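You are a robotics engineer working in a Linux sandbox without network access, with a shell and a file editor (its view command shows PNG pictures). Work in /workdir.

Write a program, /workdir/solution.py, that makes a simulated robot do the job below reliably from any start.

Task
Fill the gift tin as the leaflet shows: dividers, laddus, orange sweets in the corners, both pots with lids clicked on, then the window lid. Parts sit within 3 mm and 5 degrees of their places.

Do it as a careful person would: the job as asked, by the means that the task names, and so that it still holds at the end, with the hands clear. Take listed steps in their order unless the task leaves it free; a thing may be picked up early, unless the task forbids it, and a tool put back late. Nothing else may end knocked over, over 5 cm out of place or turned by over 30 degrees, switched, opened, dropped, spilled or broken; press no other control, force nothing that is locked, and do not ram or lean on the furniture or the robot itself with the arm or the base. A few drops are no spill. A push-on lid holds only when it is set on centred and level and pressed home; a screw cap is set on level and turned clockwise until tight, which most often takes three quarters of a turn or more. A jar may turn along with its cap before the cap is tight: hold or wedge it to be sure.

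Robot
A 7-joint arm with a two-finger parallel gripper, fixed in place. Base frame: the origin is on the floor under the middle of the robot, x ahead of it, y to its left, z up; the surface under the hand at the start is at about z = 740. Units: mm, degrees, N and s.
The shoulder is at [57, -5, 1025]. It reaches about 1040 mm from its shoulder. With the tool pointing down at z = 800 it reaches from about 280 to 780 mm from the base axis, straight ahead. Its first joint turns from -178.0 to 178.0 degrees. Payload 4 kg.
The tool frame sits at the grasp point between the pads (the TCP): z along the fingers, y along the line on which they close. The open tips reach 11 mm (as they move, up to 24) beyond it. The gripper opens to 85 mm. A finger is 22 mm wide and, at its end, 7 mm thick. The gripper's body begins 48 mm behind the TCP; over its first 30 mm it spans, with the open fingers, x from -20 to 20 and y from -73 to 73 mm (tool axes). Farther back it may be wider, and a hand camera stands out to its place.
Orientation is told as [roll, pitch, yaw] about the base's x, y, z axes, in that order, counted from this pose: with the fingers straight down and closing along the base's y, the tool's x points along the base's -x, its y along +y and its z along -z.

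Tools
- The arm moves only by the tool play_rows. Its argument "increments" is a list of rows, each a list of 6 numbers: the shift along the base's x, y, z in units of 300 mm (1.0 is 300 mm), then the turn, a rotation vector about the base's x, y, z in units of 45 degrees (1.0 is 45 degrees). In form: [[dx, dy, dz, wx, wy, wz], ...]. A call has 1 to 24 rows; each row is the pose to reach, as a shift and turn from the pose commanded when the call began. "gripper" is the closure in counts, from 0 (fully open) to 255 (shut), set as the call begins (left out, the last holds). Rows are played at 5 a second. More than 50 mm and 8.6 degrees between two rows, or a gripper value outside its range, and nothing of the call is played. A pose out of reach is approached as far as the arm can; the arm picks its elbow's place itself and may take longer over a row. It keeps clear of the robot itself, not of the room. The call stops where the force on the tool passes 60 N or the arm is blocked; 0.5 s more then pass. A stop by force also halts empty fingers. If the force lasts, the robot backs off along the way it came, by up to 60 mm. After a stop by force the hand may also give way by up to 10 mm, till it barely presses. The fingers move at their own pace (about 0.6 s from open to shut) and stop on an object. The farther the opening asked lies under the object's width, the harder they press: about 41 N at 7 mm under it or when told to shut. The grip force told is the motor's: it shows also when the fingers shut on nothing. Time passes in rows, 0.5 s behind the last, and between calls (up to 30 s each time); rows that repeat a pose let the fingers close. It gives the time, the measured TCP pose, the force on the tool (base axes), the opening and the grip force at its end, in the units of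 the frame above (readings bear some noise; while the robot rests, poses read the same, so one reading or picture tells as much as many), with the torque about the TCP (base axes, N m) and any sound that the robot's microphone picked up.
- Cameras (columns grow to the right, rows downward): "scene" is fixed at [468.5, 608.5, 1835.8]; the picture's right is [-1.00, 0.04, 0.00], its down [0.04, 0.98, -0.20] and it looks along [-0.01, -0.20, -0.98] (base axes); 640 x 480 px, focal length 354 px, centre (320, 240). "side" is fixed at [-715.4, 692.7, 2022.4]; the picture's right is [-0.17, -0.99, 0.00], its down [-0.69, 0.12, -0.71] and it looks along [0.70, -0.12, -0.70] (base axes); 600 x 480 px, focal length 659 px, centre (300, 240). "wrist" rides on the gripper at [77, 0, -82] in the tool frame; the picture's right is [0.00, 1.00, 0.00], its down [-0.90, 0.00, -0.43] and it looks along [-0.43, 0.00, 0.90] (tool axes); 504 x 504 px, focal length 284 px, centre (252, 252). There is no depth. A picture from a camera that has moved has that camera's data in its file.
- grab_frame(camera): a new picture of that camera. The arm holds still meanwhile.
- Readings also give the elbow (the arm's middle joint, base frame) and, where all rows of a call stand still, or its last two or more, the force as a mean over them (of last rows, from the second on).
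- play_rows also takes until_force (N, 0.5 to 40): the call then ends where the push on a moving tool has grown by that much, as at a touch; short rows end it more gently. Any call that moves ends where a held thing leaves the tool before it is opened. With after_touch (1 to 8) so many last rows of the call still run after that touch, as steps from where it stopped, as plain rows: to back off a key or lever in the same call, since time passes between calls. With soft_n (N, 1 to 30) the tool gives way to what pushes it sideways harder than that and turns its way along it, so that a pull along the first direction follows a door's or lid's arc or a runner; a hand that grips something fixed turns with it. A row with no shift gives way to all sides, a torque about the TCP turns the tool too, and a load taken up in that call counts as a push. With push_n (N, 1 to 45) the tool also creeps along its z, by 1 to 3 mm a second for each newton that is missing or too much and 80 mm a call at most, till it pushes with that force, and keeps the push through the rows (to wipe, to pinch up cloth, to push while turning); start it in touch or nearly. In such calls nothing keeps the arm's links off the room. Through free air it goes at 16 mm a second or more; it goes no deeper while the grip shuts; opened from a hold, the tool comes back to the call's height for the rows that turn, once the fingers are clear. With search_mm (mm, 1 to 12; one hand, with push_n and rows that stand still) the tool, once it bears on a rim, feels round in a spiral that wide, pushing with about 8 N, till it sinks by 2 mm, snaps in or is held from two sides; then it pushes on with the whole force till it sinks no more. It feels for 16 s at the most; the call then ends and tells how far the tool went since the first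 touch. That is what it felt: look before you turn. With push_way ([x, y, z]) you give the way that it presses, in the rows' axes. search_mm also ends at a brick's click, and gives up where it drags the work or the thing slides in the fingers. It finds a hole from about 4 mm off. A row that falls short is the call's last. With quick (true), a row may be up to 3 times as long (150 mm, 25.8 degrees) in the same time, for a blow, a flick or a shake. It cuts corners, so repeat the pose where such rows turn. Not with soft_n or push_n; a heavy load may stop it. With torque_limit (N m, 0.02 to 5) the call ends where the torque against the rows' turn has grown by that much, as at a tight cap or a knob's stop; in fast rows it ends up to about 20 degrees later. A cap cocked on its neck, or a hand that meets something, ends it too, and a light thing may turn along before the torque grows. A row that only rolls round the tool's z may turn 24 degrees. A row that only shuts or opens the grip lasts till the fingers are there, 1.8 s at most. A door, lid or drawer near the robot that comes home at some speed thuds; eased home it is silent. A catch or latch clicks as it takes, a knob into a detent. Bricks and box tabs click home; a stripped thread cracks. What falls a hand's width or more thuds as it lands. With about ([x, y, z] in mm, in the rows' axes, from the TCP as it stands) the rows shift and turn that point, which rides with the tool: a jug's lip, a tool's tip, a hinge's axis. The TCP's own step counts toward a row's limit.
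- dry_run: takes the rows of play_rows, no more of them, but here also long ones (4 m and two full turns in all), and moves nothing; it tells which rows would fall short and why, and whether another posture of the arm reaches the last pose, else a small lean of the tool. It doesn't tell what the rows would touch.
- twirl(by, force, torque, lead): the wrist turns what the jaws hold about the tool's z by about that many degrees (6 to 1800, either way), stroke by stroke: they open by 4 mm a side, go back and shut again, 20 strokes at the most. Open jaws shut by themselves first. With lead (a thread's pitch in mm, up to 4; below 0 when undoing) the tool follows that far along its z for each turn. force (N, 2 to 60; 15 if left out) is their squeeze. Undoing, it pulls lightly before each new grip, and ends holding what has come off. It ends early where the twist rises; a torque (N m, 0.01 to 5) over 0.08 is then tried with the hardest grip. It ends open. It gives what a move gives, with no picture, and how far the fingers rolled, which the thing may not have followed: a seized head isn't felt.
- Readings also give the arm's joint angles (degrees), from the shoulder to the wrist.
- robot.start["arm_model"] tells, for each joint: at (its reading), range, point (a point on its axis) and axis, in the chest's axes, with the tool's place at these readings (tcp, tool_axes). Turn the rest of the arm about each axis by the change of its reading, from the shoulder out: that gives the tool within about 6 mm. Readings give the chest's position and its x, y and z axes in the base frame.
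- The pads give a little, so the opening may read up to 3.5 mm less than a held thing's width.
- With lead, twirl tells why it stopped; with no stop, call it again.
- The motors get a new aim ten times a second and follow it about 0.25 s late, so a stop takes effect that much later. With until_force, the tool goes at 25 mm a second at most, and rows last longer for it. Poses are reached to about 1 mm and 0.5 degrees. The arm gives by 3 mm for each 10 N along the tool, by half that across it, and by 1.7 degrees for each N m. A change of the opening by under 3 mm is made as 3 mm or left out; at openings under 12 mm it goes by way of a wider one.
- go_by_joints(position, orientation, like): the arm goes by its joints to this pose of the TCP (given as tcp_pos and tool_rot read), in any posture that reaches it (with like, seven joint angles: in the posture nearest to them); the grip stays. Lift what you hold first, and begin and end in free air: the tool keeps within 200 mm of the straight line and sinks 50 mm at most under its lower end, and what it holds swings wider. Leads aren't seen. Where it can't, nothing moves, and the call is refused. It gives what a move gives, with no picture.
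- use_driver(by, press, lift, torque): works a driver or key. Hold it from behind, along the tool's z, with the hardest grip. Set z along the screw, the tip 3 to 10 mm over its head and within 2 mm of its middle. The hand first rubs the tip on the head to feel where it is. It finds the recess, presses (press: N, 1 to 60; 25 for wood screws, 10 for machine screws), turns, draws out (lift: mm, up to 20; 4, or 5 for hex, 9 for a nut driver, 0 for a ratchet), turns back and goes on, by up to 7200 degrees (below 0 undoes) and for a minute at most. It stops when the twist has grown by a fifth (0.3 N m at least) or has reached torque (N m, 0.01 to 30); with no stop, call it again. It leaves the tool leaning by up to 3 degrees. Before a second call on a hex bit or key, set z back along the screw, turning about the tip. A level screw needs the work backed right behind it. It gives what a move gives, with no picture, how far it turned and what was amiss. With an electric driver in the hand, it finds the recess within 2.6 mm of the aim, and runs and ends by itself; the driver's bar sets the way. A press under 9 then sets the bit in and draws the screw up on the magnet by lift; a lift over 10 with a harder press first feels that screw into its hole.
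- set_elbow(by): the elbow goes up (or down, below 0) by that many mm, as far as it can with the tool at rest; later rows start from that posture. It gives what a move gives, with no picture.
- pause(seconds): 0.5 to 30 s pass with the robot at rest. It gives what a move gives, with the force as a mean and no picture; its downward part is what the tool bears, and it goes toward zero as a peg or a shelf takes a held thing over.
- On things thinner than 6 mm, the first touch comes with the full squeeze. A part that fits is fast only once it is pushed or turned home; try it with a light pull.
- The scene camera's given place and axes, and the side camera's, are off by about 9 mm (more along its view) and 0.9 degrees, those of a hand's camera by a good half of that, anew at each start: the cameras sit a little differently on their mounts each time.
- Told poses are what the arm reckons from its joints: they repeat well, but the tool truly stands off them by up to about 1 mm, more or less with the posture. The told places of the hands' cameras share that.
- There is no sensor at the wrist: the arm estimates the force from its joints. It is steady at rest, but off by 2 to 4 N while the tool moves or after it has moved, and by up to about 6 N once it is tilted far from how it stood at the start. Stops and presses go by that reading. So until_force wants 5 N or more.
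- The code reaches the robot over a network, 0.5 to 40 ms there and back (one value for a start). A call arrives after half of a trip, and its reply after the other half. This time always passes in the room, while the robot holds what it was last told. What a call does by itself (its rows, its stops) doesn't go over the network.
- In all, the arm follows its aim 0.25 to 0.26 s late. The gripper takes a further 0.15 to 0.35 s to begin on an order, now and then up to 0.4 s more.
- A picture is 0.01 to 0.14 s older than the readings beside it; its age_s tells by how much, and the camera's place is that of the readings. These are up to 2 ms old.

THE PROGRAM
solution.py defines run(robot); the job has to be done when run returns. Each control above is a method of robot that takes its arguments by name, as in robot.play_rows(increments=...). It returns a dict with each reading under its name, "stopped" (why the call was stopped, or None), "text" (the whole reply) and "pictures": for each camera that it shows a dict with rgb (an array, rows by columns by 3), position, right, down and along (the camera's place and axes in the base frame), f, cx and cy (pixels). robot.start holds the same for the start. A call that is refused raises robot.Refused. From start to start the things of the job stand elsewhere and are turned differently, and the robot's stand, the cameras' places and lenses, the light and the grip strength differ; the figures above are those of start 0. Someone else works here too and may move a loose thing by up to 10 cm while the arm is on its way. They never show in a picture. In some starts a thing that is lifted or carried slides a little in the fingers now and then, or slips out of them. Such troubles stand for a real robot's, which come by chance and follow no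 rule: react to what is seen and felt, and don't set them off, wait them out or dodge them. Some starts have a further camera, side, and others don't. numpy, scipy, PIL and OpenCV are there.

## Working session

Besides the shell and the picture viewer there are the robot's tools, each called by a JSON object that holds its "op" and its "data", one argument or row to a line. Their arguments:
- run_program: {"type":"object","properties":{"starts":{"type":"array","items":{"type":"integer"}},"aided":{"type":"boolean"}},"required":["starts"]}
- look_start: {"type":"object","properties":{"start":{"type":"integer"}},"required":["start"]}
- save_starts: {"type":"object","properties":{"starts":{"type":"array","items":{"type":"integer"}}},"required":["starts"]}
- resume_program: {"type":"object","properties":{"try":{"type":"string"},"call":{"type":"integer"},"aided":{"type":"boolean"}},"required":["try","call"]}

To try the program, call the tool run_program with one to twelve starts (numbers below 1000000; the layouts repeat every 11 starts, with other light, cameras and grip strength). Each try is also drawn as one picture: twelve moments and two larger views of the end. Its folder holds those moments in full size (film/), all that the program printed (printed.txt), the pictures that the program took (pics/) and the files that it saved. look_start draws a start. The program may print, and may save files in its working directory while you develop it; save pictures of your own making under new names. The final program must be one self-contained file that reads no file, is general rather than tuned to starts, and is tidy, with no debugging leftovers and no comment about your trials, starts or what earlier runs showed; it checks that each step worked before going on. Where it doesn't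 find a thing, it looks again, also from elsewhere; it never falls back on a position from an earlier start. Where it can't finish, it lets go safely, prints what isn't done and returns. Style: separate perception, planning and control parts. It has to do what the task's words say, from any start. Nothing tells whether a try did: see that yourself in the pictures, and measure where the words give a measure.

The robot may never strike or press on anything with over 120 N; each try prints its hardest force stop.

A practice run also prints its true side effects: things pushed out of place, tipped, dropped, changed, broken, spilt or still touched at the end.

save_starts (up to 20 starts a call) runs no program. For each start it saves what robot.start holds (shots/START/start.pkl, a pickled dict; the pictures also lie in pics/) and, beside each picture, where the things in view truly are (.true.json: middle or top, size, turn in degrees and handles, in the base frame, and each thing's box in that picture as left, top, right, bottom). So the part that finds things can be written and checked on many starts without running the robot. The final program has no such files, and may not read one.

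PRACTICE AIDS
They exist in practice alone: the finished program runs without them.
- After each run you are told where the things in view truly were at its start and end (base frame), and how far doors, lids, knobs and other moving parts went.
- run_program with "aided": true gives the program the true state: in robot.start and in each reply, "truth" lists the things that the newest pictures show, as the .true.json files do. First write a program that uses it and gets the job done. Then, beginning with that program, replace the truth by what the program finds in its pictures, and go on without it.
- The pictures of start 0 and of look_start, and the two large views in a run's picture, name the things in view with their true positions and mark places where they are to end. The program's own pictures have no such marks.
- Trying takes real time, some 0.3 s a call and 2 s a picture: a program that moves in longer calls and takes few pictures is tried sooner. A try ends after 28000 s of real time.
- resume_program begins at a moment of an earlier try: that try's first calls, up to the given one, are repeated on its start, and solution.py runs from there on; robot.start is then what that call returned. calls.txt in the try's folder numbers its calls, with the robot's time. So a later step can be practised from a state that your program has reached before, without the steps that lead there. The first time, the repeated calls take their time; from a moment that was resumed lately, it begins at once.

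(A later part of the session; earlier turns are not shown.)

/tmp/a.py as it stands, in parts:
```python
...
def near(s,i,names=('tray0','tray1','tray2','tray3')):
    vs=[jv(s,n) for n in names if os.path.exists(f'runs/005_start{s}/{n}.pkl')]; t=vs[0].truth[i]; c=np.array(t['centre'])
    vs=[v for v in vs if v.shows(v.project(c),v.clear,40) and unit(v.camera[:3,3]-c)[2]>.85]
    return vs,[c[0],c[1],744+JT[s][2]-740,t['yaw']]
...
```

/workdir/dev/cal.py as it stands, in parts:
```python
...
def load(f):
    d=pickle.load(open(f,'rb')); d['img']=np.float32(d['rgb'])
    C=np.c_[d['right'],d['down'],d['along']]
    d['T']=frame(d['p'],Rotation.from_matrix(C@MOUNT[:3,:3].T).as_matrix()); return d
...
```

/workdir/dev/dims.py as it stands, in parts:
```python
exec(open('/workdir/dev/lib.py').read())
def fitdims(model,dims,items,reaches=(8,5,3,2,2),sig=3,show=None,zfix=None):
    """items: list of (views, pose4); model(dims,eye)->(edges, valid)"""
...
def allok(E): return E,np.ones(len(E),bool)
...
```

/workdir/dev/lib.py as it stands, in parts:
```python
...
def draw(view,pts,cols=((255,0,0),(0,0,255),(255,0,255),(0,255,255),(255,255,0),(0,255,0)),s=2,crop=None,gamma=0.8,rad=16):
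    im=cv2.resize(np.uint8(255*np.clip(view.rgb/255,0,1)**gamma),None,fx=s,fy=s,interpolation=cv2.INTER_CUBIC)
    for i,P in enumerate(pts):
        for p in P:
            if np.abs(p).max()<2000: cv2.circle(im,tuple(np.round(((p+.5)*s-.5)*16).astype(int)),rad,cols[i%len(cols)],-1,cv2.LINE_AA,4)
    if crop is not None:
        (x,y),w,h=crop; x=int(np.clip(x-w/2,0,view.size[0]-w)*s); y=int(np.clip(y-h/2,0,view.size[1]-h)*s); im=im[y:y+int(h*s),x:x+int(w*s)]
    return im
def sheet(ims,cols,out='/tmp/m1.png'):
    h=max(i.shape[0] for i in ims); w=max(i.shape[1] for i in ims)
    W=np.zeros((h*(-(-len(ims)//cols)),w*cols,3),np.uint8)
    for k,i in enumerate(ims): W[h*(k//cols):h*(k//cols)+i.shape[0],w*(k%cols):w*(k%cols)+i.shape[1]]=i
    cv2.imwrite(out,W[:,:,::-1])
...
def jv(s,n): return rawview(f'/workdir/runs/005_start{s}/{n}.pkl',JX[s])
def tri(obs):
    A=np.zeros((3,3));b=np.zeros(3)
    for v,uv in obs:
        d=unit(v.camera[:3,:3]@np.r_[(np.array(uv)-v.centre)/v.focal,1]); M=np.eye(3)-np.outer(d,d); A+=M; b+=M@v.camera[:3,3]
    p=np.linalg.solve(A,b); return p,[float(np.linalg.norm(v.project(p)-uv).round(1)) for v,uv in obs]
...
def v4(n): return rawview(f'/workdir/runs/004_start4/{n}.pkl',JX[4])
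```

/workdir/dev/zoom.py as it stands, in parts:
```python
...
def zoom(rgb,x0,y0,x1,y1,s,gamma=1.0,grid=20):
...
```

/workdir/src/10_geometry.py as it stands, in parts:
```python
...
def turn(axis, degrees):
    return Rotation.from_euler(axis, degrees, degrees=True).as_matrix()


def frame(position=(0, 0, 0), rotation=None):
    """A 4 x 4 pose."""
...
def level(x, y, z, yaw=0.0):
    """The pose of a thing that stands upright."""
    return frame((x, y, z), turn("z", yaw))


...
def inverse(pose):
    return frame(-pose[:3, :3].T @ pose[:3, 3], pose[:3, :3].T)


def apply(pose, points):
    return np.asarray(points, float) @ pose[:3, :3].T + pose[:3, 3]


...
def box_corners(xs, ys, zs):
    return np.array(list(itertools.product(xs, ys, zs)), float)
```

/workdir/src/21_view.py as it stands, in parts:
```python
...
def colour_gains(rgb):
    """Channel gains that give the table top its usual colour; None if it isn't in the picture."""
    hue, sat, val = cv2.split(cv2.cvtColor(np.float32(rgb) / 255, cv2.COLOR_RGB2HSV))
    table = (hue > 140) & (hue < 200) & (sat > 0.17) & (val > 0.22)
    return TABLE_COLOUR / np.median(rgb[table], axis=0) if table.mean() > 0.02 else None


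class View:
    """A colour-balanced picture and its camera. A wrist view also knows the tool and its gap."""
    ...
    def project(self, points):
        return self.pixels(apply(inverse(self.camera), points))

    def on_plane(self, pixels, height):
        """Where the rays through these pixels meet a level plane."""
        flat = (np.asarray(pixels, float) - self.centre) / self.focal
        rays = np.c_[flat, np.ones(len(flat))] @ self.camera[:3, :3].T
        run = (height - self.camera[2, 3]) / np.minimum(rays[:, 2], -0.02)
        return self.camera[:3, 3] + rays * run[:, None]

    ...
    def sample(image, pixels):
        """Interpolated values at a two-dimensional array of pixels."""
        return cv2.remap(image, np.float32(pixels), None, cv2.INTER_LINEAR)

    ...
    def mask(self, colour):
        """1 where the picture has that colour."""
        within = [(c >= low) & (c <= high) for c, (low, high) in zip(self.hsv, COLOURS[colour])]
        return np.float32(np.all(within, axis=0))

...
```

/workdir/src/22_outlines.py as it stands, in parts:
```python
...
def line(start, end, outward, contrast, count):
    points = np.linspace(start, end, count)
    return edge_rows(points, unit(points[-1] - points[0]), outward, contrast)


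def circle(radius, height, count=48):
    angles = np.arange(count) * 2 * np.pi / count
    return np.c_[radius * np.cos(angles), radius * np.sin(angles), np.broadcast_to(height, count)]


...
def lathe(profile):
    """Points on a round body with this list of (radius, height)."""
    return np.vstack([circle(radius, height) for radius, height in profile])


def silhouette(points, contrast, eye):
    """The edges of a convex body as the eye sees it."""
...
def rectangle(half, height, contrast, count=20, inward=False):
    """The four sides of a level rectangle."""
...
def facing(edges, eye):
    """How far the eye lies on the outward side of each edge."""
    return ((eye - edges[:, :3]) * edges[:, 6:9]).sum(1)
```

View /workdir/start0/pics/000_scene.png

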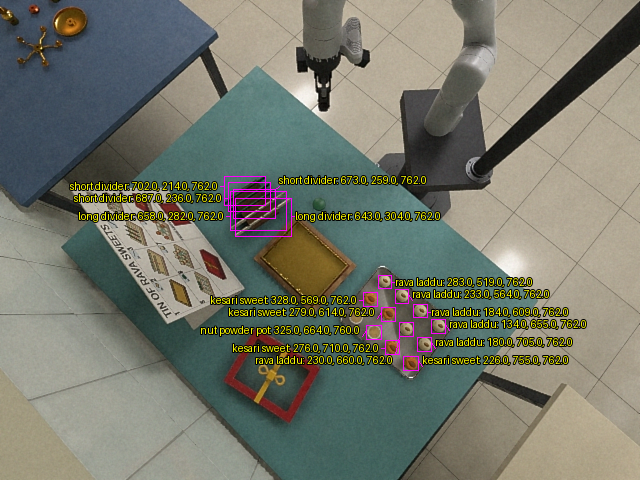

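```bash
cd /workdir; cat > /tmp/b.py <<'E'
exec(open('/workdir/dev/dims.py').read())
ims=[draw(v4(n),[],s=1)[::-1,::-1] for n in ['lid0','lid1','lid2','rack0','rack1','rack2','t0','rib0','pot0','cap0','sw0','t5']]
sheet(ims,4)
E
python /tmp/b.py; cat dev/zoom.py; cat shots/0/pics/*scene*.true.json | head -c 1500; ls shots/0 shots/0/pics
```

```text
import sys,pickle,numpy as np,cv2
def loadrgb(f):
    if f.endswith('.pkl'):
        o=pickle.load(open(f,'rb')); return o['rgb'] if 'rgb' in o else o['pictures']['wrist']['rgb']
    return cv2.imread(f)[:,:,::-1]
def zoom(rgb,x0,y0,x1,y1,s,gamma=1.0,grid=20):
    im=(255*(rgb[y0:y1,x0:x1]/255.)**gamma).astype(np.uint8)
    im=cv2.resize(im,None,fx=s,fy=s,interpolation=cv2.INTER_CUBIC)
    if grid:
        for x in range(-(-x0//grid)*grid,x1,grid):
            X=int((x-x0+.5)*s); cv2.line(im,(X,0),(X,8),(255,255,0),1); cv2.putText(im,str(x),(X-12,20),0,0.4,(255,255,0),1)
            for y in range(-(-y0//grid)*grid,y1,grid): cv2.circle(im,(X,int((y-y0+.5)*s)),1,(255,255,0),-1)
        for y in range(-(-y0//grid)*grid,y1,grid):
            Y=int((y-y0+.5)*s); cv2.putText(im,str(y),(2,Y+4),0,0.4,(255,255,0),1)
    return im
if __name__=='__main__':
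    a=sys.argv
    im=zoom(loadrgb(a[2]),*map(int,a[3:7]),float(a[7]),float(a[8]) if len(a)>8 else 1)
    cv2.imwrite(a[1],im[:,:,::-1])
{"time_s": 0.0, "things": [{"name": "long divider", "centre": [643.0, 304.0, 762.0], "size": [203.0, 3.0, 20.0], "yaw": 33.0, "tilt": 0, "foot_top_z": [752.0, 772.0], "box": [235, 198, 291, 236]}, {"name": "long divider", "centre": [658.0, 282.0, 762.0], "size": [203.0, 3.0, 20.0], "yaw": 33.0, "tilt": 0, "foot_top_z": [752.0, 772.0], "box": [230, 191, 286, 230]}, {"name": "short divider", "centre": [673.0, 259.0, 762.0], "size": [152.0, 3.0, 20.0], "yaw": 33.0, "tilt": 0, "foot_top_z": [752.0, 772.0], "box": [233, 189, 275, 218]}, {"name": "short divider", "centre": [687.0, 236.0, 762.0], "size": [152.0, 3.0, 20.0], "yaw": 33.0, "tilt": 0, "foot_top_z": [752.0, 772.0], "box": [228, 182, 270, 211]}, {"name": "short divider", "centre": [702.0, 214.0, 762.0], "size": [152.0, 3.0, 20.0], "yaw": 33.0, "tilt": 0, "foot_top_z": [752.0, 772.0], "box": [224, 176, 265, 205]}, {"name": "rava laddu", "centre": [134.0, 655.0, 762.0], "size": [38.0, 38.0, 37.0], "yaw": -42.0, "tilt": 0, "foot_top_z": [744.0, 781.0], "box": [431, 319, 445, 333]}, {"name": "rava laddu", "centre": [184.0, 609.0, 762.0], "size": [38.0, 38.0, 37.0], "yaw": -42.0, "tilt": 0, "foot_top_z": [744.0, 781.0], "box": [413, 304, 427, 317]}, {"name": "rava laddu", "centre": [233.0, 564.0, 762.0], "size": [38.0, 38.0, 37.0], "yaw": -42.0, "tilt": 0, "foot_top_z": [744.0, 781.0], "box": [395, 289, 408, 303]}, {"name": "rava laddu", "centre": [283.0, 519.0, 762.0], "size": [38.0, 38.0, 37.0], "yaw": -42.0, "tilt": 0, "fooshots/0:
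pics
start.pkl

shots/0/pics:
000_scene.json
000_scene.png
000_scene.true.json
000_side.json
000_side.png
000_side.true.json
000_wrist.json
000_wrist.png
000_wrist.true.json
```

View /tmp/m1.png

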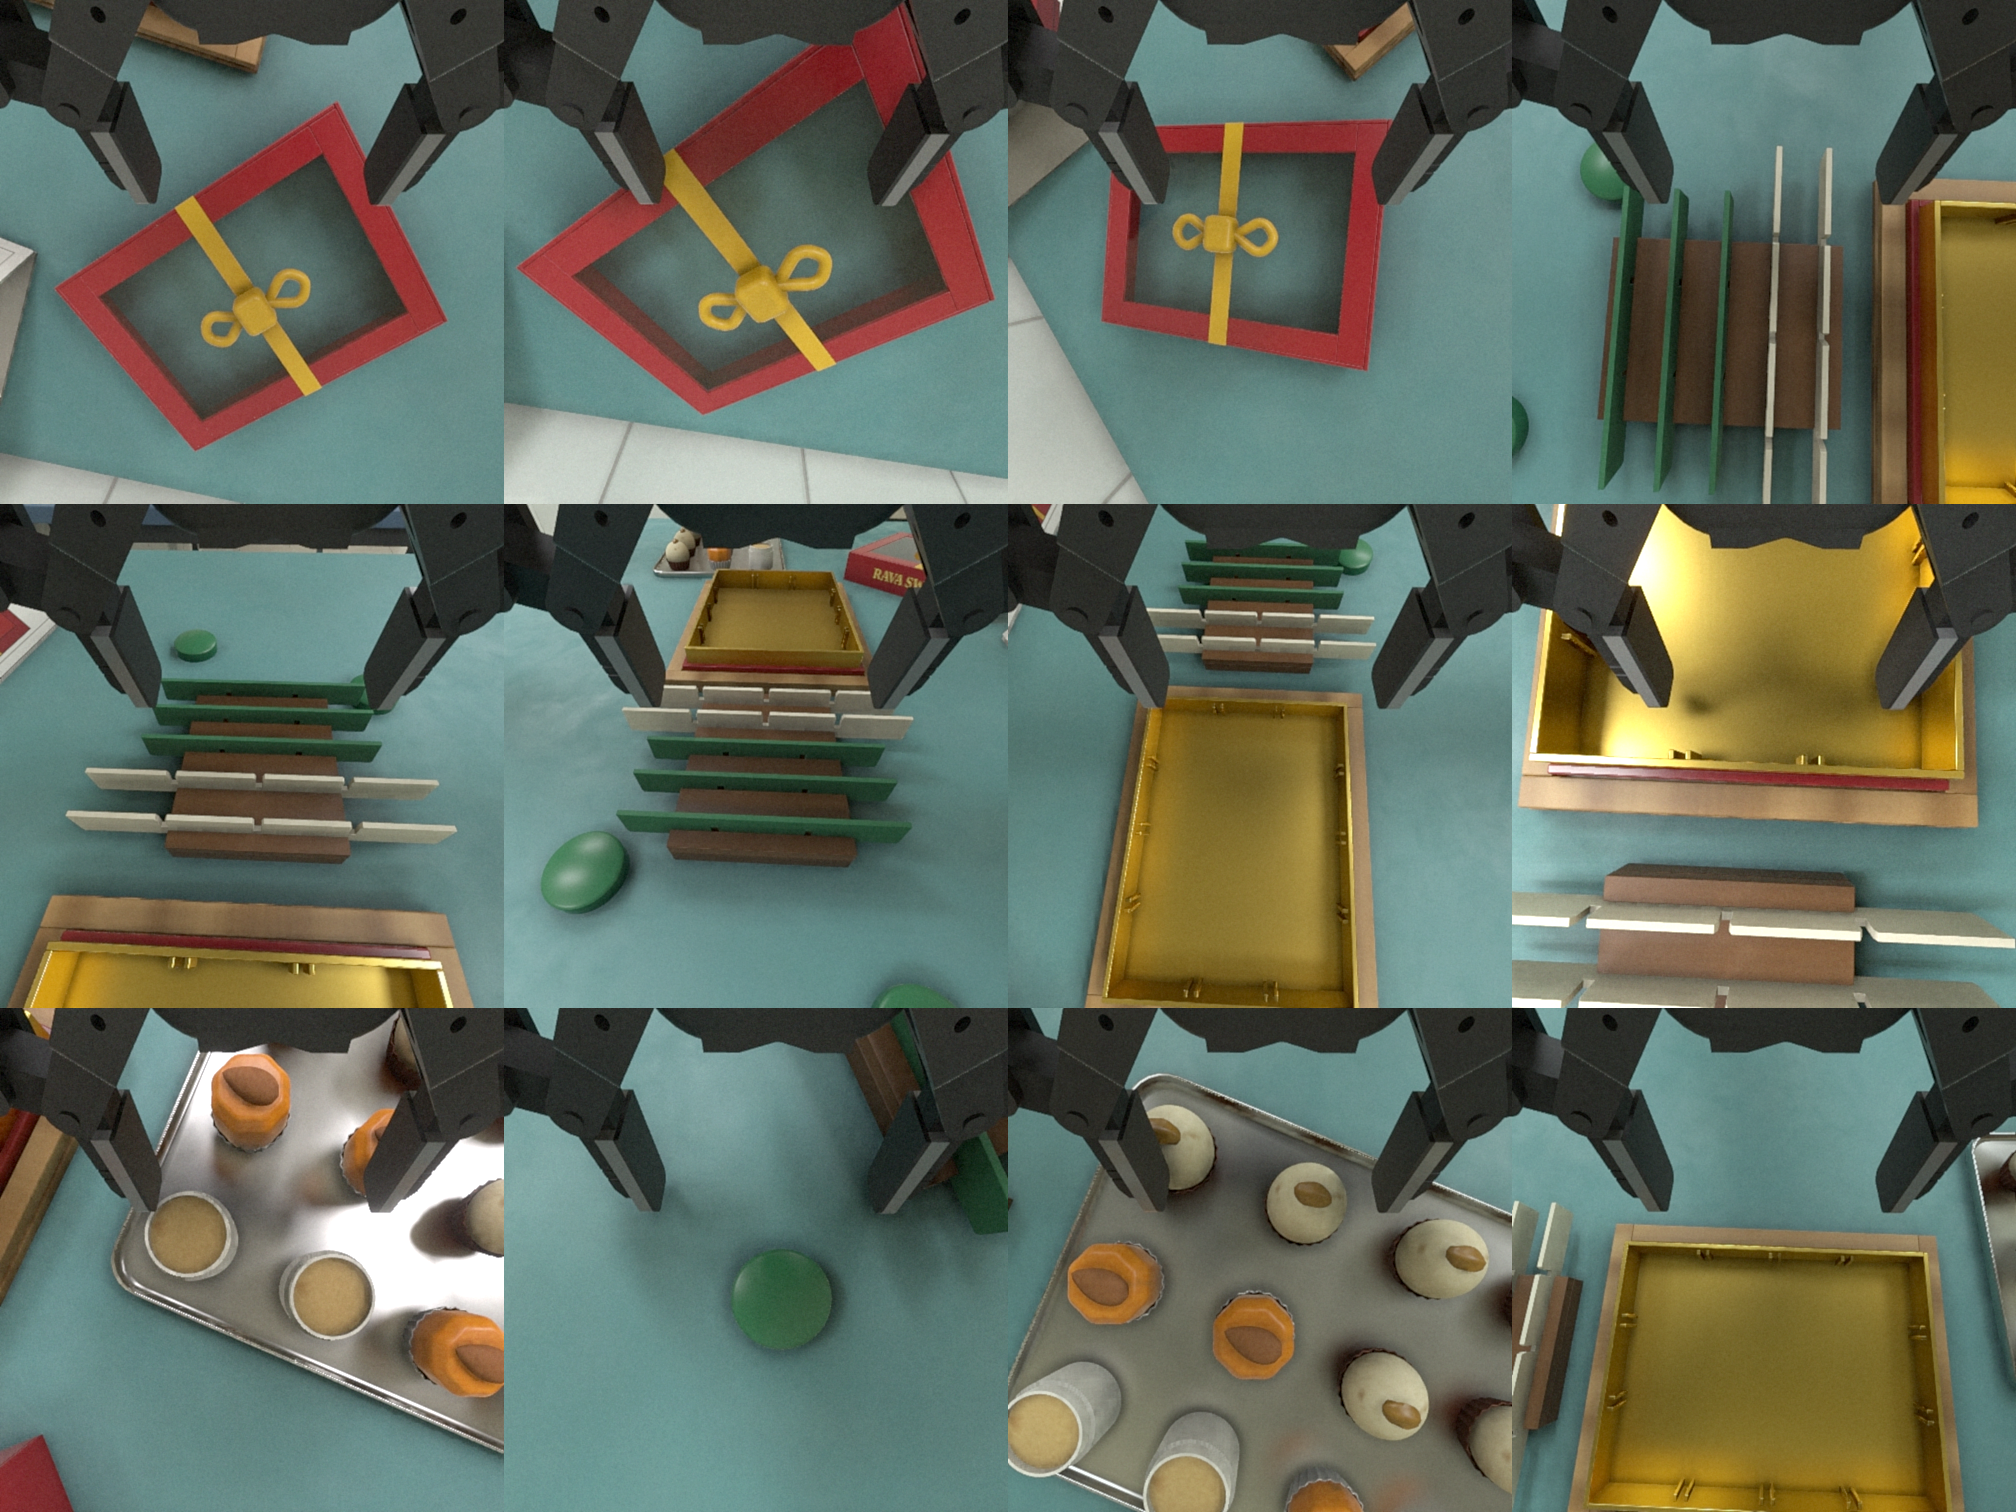

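```bash
cd /workdir; cat > /tmp/b.py <<'E'
exec(open('/workdir/dev/dims.py').read())
def blob2(v,near,z):
    m=cv2.morphologyEx(np.uint8(np.maximum(v.mask('red'),v.mask('gold'))),cv2.MORPH_CLOSE,np.ones((7,7))); best=None
    for c in cv2.findContours(m,cv2.RETR_EXTERNAL,cv2.CHAIN_APPROX_NONE)[0]:
        if cv2.contourArea(c)<5000: continue
        (x,y),(w,h),a=cv2.minAreaRect(np.float32(v.on_plane(c[:,0],z)[:,:2]))
        if w<h: w,h,a=h,w,a+90
        d=np.hypot(x-near[0],y-near[1])
        if best is None or d<best[0]: best=(d,x,y,w,h,a)
    return best[1:]
def lid(d,e):
    top=rectangle(d[:2],d[2],REDDER); out=facing(top,e)>0; top[out,2]=0
    inner=rectangle(d[3:5],d[2],REDDER,inward=True); inner=inner
    E=np.vstack([top,inner]+[line((s*d[5],t*20,d[2]+d[6]),(s*d[5],t*55,d[2]+d[6]),(s,0,0),YELLOWER,6) for s in (1,-1) for t in (1,-1)])
    return allok(E)
items=[]
for vs,n in [([jv(1,'lid0'),jv(1,'lid1')],(952,-128)),([jv(3,'lid0'),jv(3,'lid1')],(945,-99)),([v4('lid0'),v4('lid1'),v4('lid2')],(496,797))]:
    b=blob2(vs[0],n,775); print(b); items.append((vs,[b[0],b[1],740,b[4]]))
d,P,ims=fitdims(lid,[109,83.5,35,87,61.5,6,.5],items,(16,12,8,5,3,2,2),show=(1,500)); print(P)
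L=inverse(level(*P[2]))
print(apply(L,tri([(v4('lid1'),(244,209)),(v4('lid2'),(295,269.5))])[0]),apply(L,v4('lid2').on_plane([(284,251),(308,252),(308,288),(283,288)],795)))
print(apply(L,tri([(v4('lid1'),(306,195)),(v4('lid2'),(236,267))])[0]),apply(L,tri([(v4('lid1'),(180,243)),(v4('lid2'),(336,272))])[0]))
sheet(ims,4)
E
python /tmp/b.py
```

```text
(957.3710327148438, -121.0831069946289, 219.46713256835938, 169.5008544921875, 8.819031715393066)
(935.418212890625, -98.08753204345703, 221.491455078125, 171.25172424316406, 179.04756927490234)
(507.32025146484375, 814.1380615234375, 220.23838806152344, 169.8601837158203, 3.132530927658081)
dims [109.57  83.98  36.63  88.39  62.74   7.17   1.  ] med 0.19 n 1183
[[ 956.8  -121.    739.78    8.83]
 [ 934.36  -97.95  741.82  178.99]
 [ 506.93  813.28  740.      3.11]]
[ 0.62 -0.02 48.15] [[ -9.66  12.26  55.  ]
 [  8.48  13.21  55.  ]
 [ 10.6  -12.13  55.  ]
 [ -8.23 -13.21  55.  ]]
[-24.31 -19.76  89.61] [-23.83 -13.76 101.07]
```

View /tmp/m1.png

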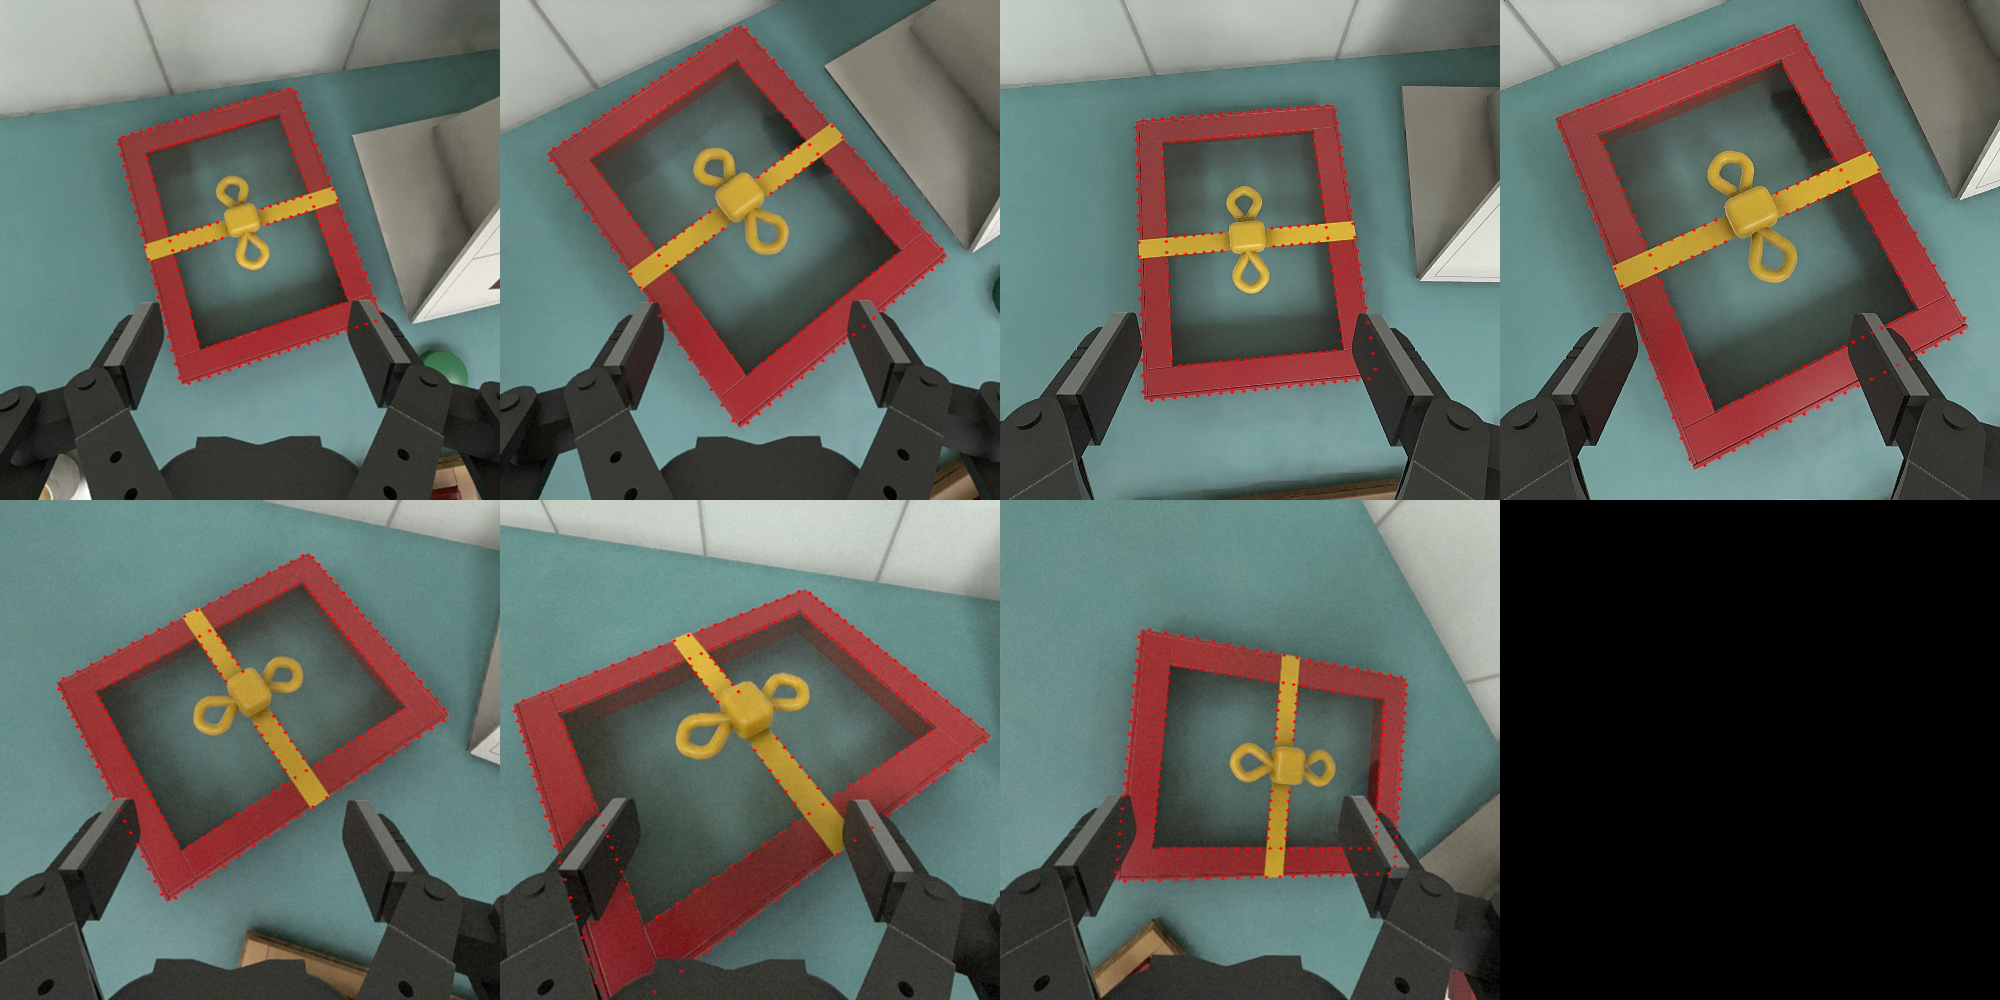

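```bash
cd /workdir; cat > /tmp/c.py <<'E'
exec(open('/workdir/dev/dims.py').read())
P=[[956.8,-121.,739.78,8.83],[934.36,-97.95,741.82,178.99],[506.93,813.28,740.,3.11]]
VS=[[jv(1,'lid0'),jv(1,'lid1')],[jv(3,'lid0'),jv(3,'lid1')],[v4('lid0'),v4('lid1'),v4('lid2')]]
def rbox(a,b,z0,z1,r):
    sph=lathe([(r*np.cos(t),r*np.sin(t)) for t in np.radians(np.arange(-90,91,15))])
    return (box_corners((-a+r,a-r),(-b+r,b-r),(z0+r,z1-r))[:,None]+sph[None]).reshape(-1,3)
ims=[]
for p,vs in zip(P,VS):
    for v in vs:
        L=level(*p); M=inverse(v.camera)@L; e=inverse(M)[:3,3]
        E=silhouette(rbox(10,13,37,57,4),YELLOWER,e)
        u=v.project(apply(L,E[:,:3])); print(e)
        ims.append(draw(v,[u],s=4,crop=(u.mean(0),120,120)))
v=v4('rack2'); L=level(*P[2]); u=v.project(apply(L,np.vstack([rectangle((109.57,83.98),h,REDDER)[:,:3] for h in (0,36.63)])))
ims.append(draw(v,[u],s=4,crop=((60,440),120,120)))
sheet(ims,4)
E
python /tmp/c.py
```

```text
[-62.67  10.79 271.02]
[-54.38  31.13 217.1 ]
[ 46.08  -1.32 252.96]
[ 42.28 -23.78 199.39]
[-44.16 -73.96 218.47]
[-51.2  -82.45 168.84]
[-81.77   2.78 238.52]
```

View /tmp/m1.png

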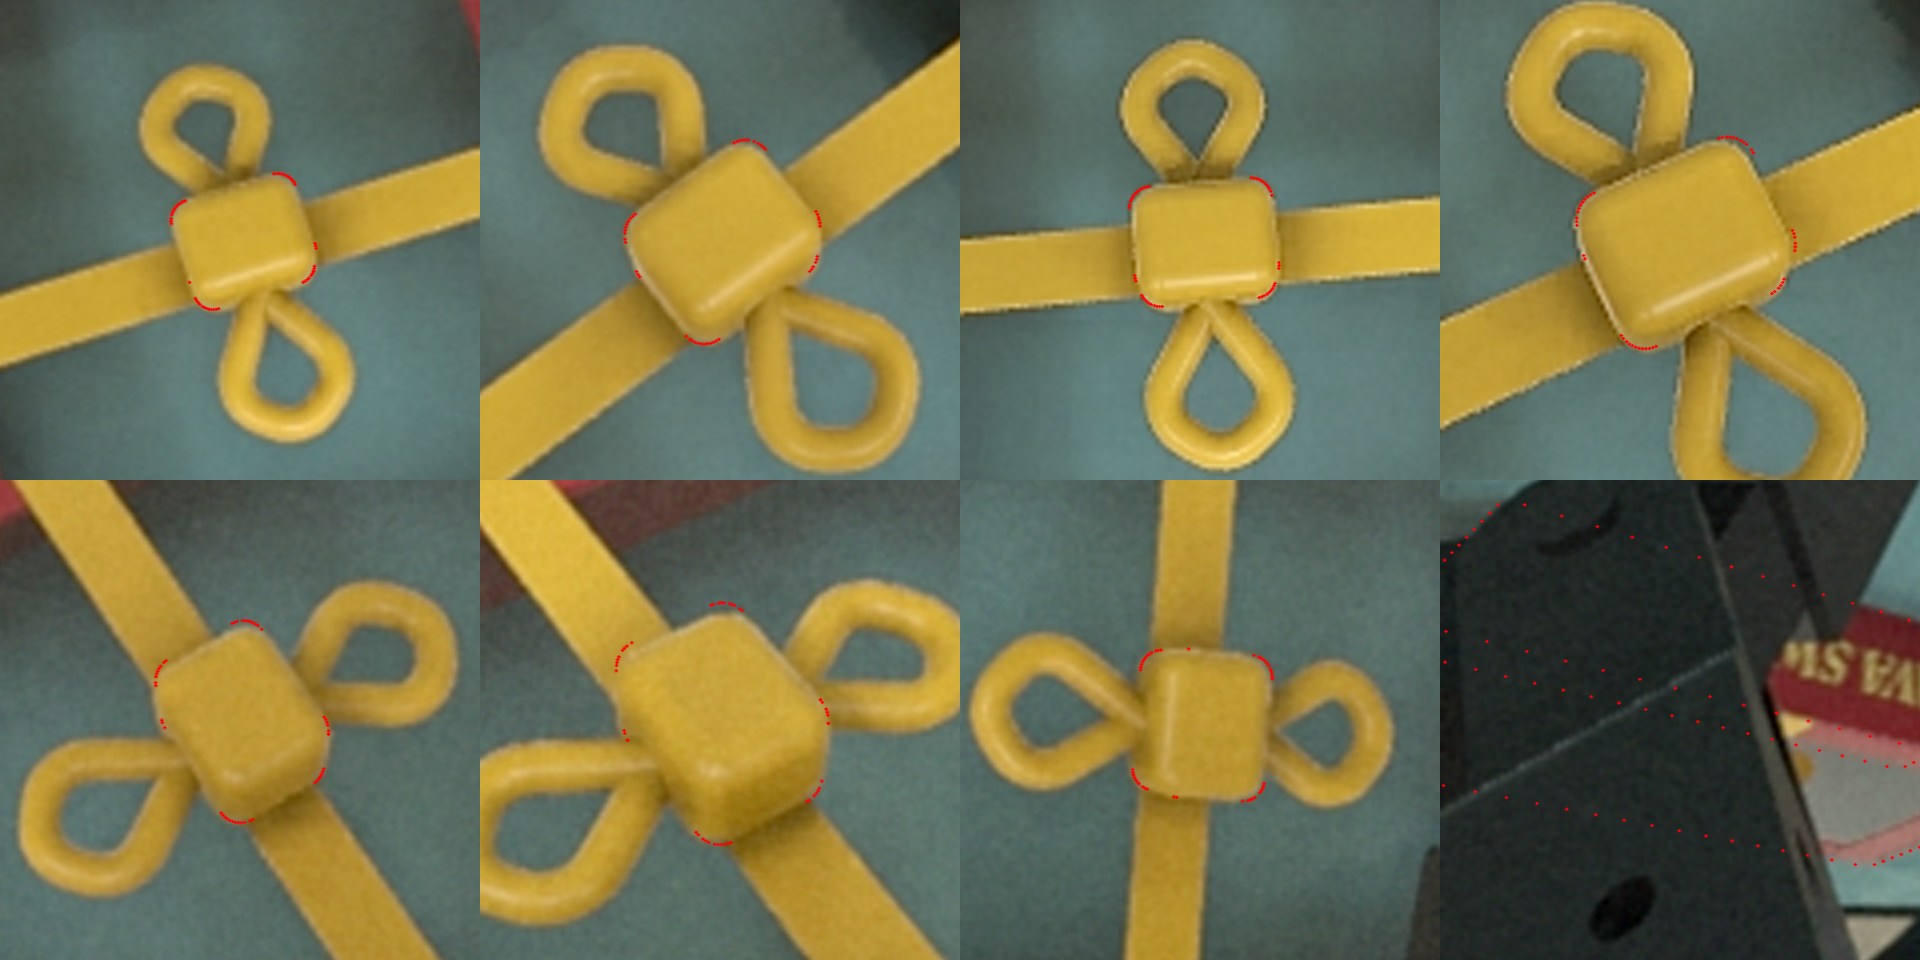

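```bash
cd /workdir; cat >> dev/lib.py <<'E'
def startview(s,cam='scene'):
    o=pickle.load(open(f'/workdir/shots/{s}/start.pkl','rb')); p=o['pictures'].get(cam)
    if p is None: return None
    return View(p,frame(p['position'],np.c_[p['right'],p['down'],p['along']]),colour_gains(p['rgb']))
E
cat > /tmp/c.py <<'E'
exec(open('/workdir/dev/lib.py').read())
ims=[]
for s in range(11):
    v=startview(s); t=json=__import__('json').load(open(f'shots/{s}/pics/000_scene.true.json'))['things']
    c=np.mean([k['centre'] for k in t[:5]],0)*.5+np.mean([k['centre'] for k in t[5:15]],0)*.5
    a=np.degrees(np.arctan2(c[1],c[0]-60)); R=turn('z',a)
    f,l=np.meshgrid(np.arange(1200,300,-2.),np.arange(500,-500,-2.),indexing='ij')
    P=np.stack([f,l,f*0],-1)@R.T+[60,0,750]
    im=np.uint8(np.clip(v.sample(v.rgb,v.project(P)),0,255))
    for r in (720,800,900): cv2.circle(im,(250,600),r//2,(255,255,0),1)
    cv2.putText(im,str(s),(5,440),0,.7,(255,255,255),2); ims.append(im); print(s,a,v.camera[:3,3],startview(s,'side') is not None)
sheet(ims,4)
E
python /tmp/c.py
```

```text
0 48.64140103950233 [ 468.5  608.5 1835.8] True
1 -9.803894866674044 [ 780.9 -333.3 1837.9] True
2 -16.39184021479674 [ 352.7 -393.5 1828.1] True
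3 -4.316947520178867 [ 677.6  -51.6 1876.7] True
4 58.90849117109994 [ 321.9  301.7 1823.7] True
5 38.96749166784406 [ 617.8  -12.3 1861.7] True
6 -4.856246194849019 [ 890.2 -147.  1857.3] True
7 -15.090308458325515 [ 683.7  -96.9 1906. ] True
8 -7.1824681430621835 [ 360.1  -18.8 1835.2] True
9 48.83656933025131 [ 270.3  263.7 1830.6] True
10 -20.768986781159445 [ 858.9 -451.7 1855.1] True
```

View /tmp/m1.png

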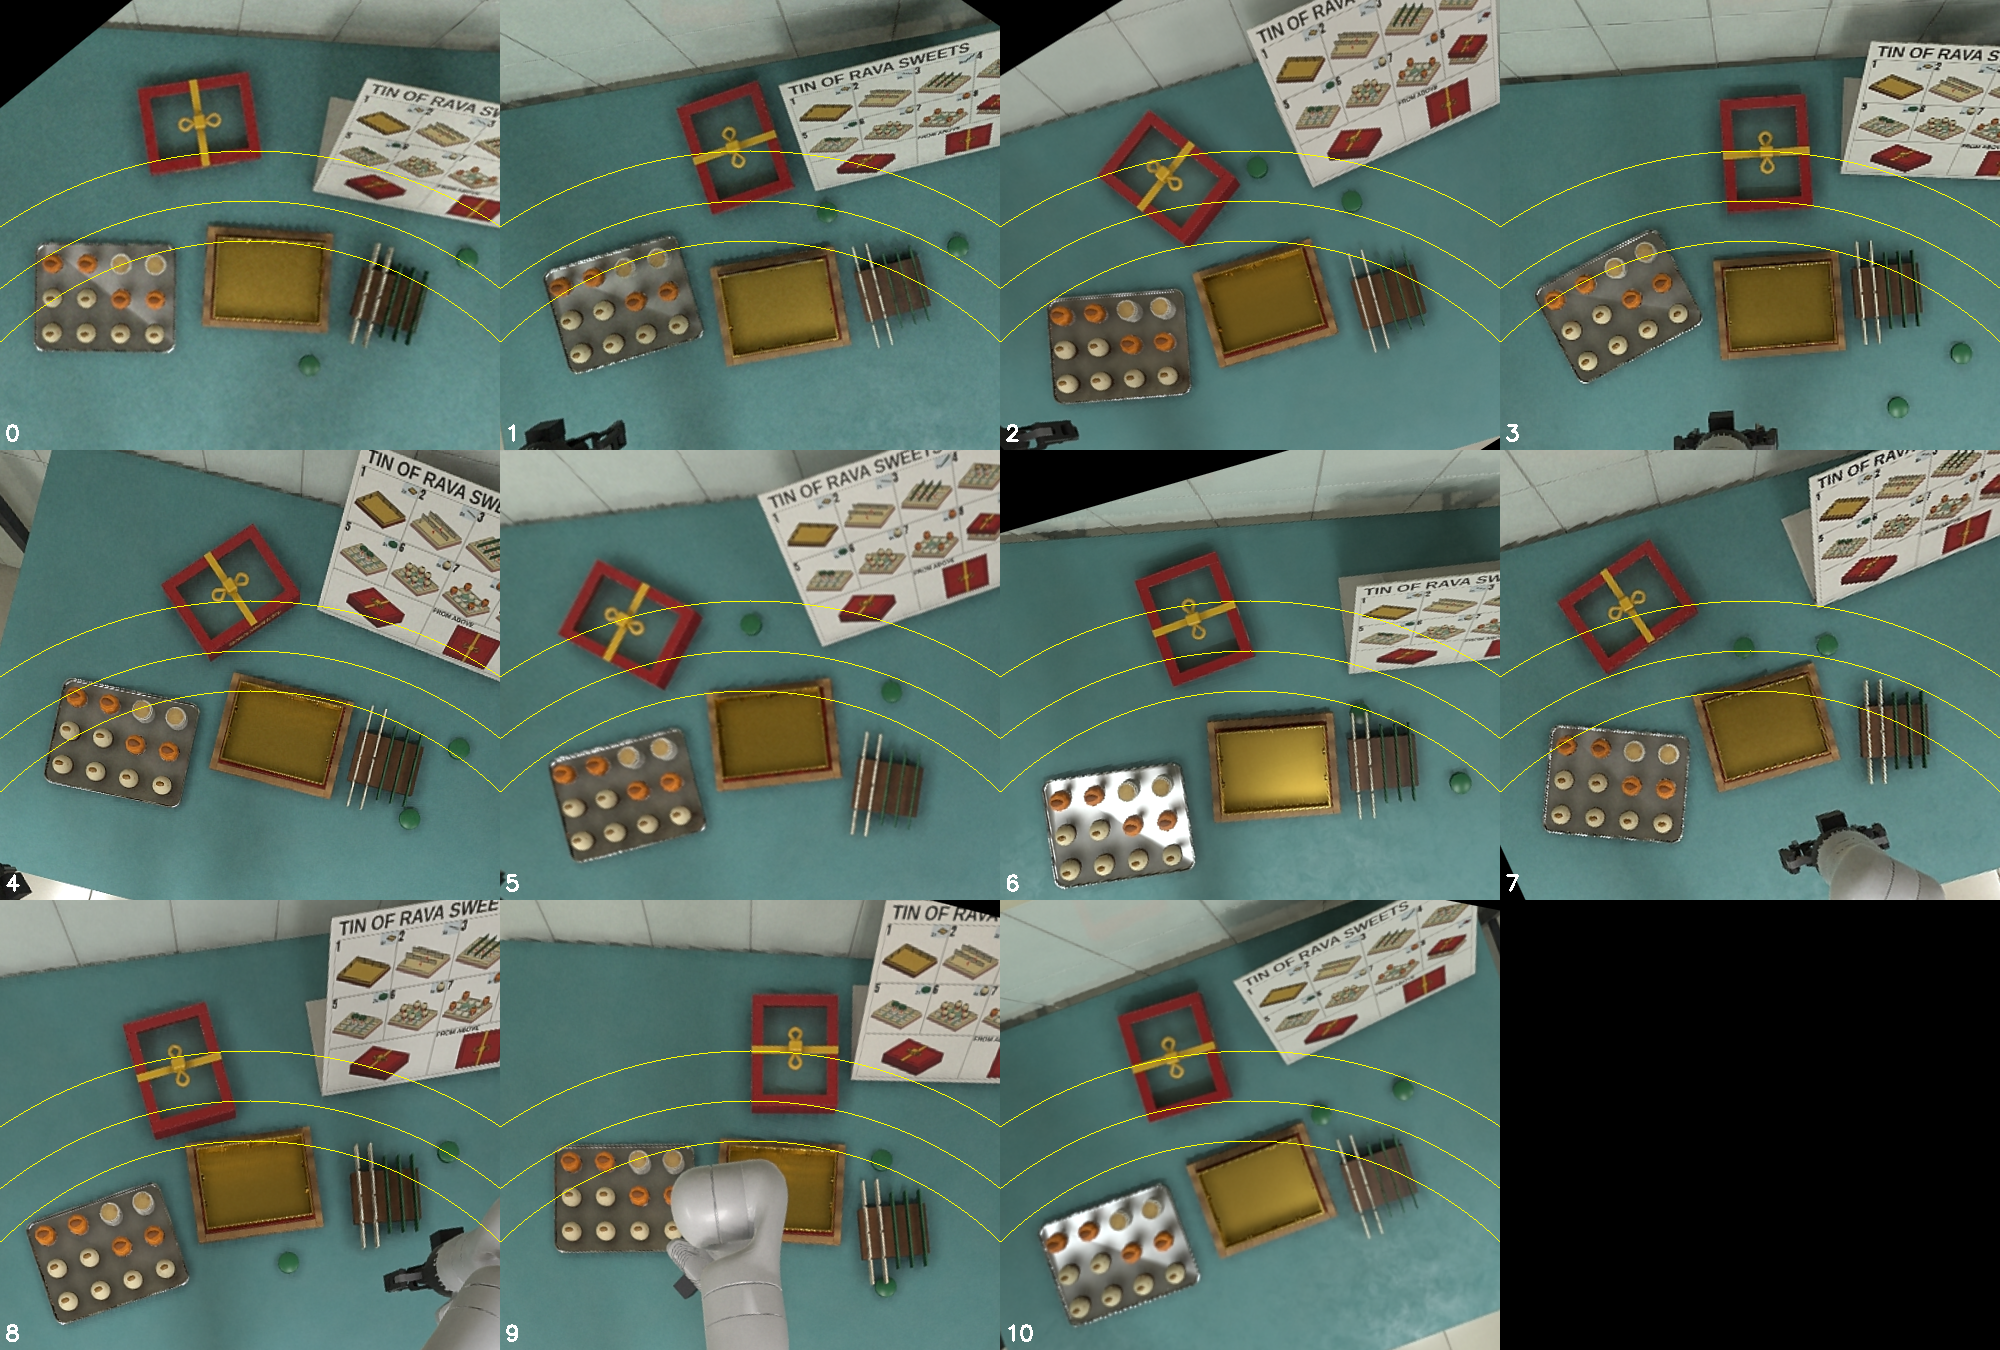

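```bash
cd /workdir; cat > /tmp/c.py <<'E'
exec(open('/workdir/dev/lib.py').read())
from zoom import zoom
ims=[]
for s in (3,7):
  for c in ('scene','side'):
    v=startview(s,c); ims.append(zoom(np.clip(v.rgb,0,255),0,0,int(v.size[0]),int(v.size[1]),1.5,1,40))
sheet(ims,2)
E
python /tmp/c.py
```

```text
(no output)
```

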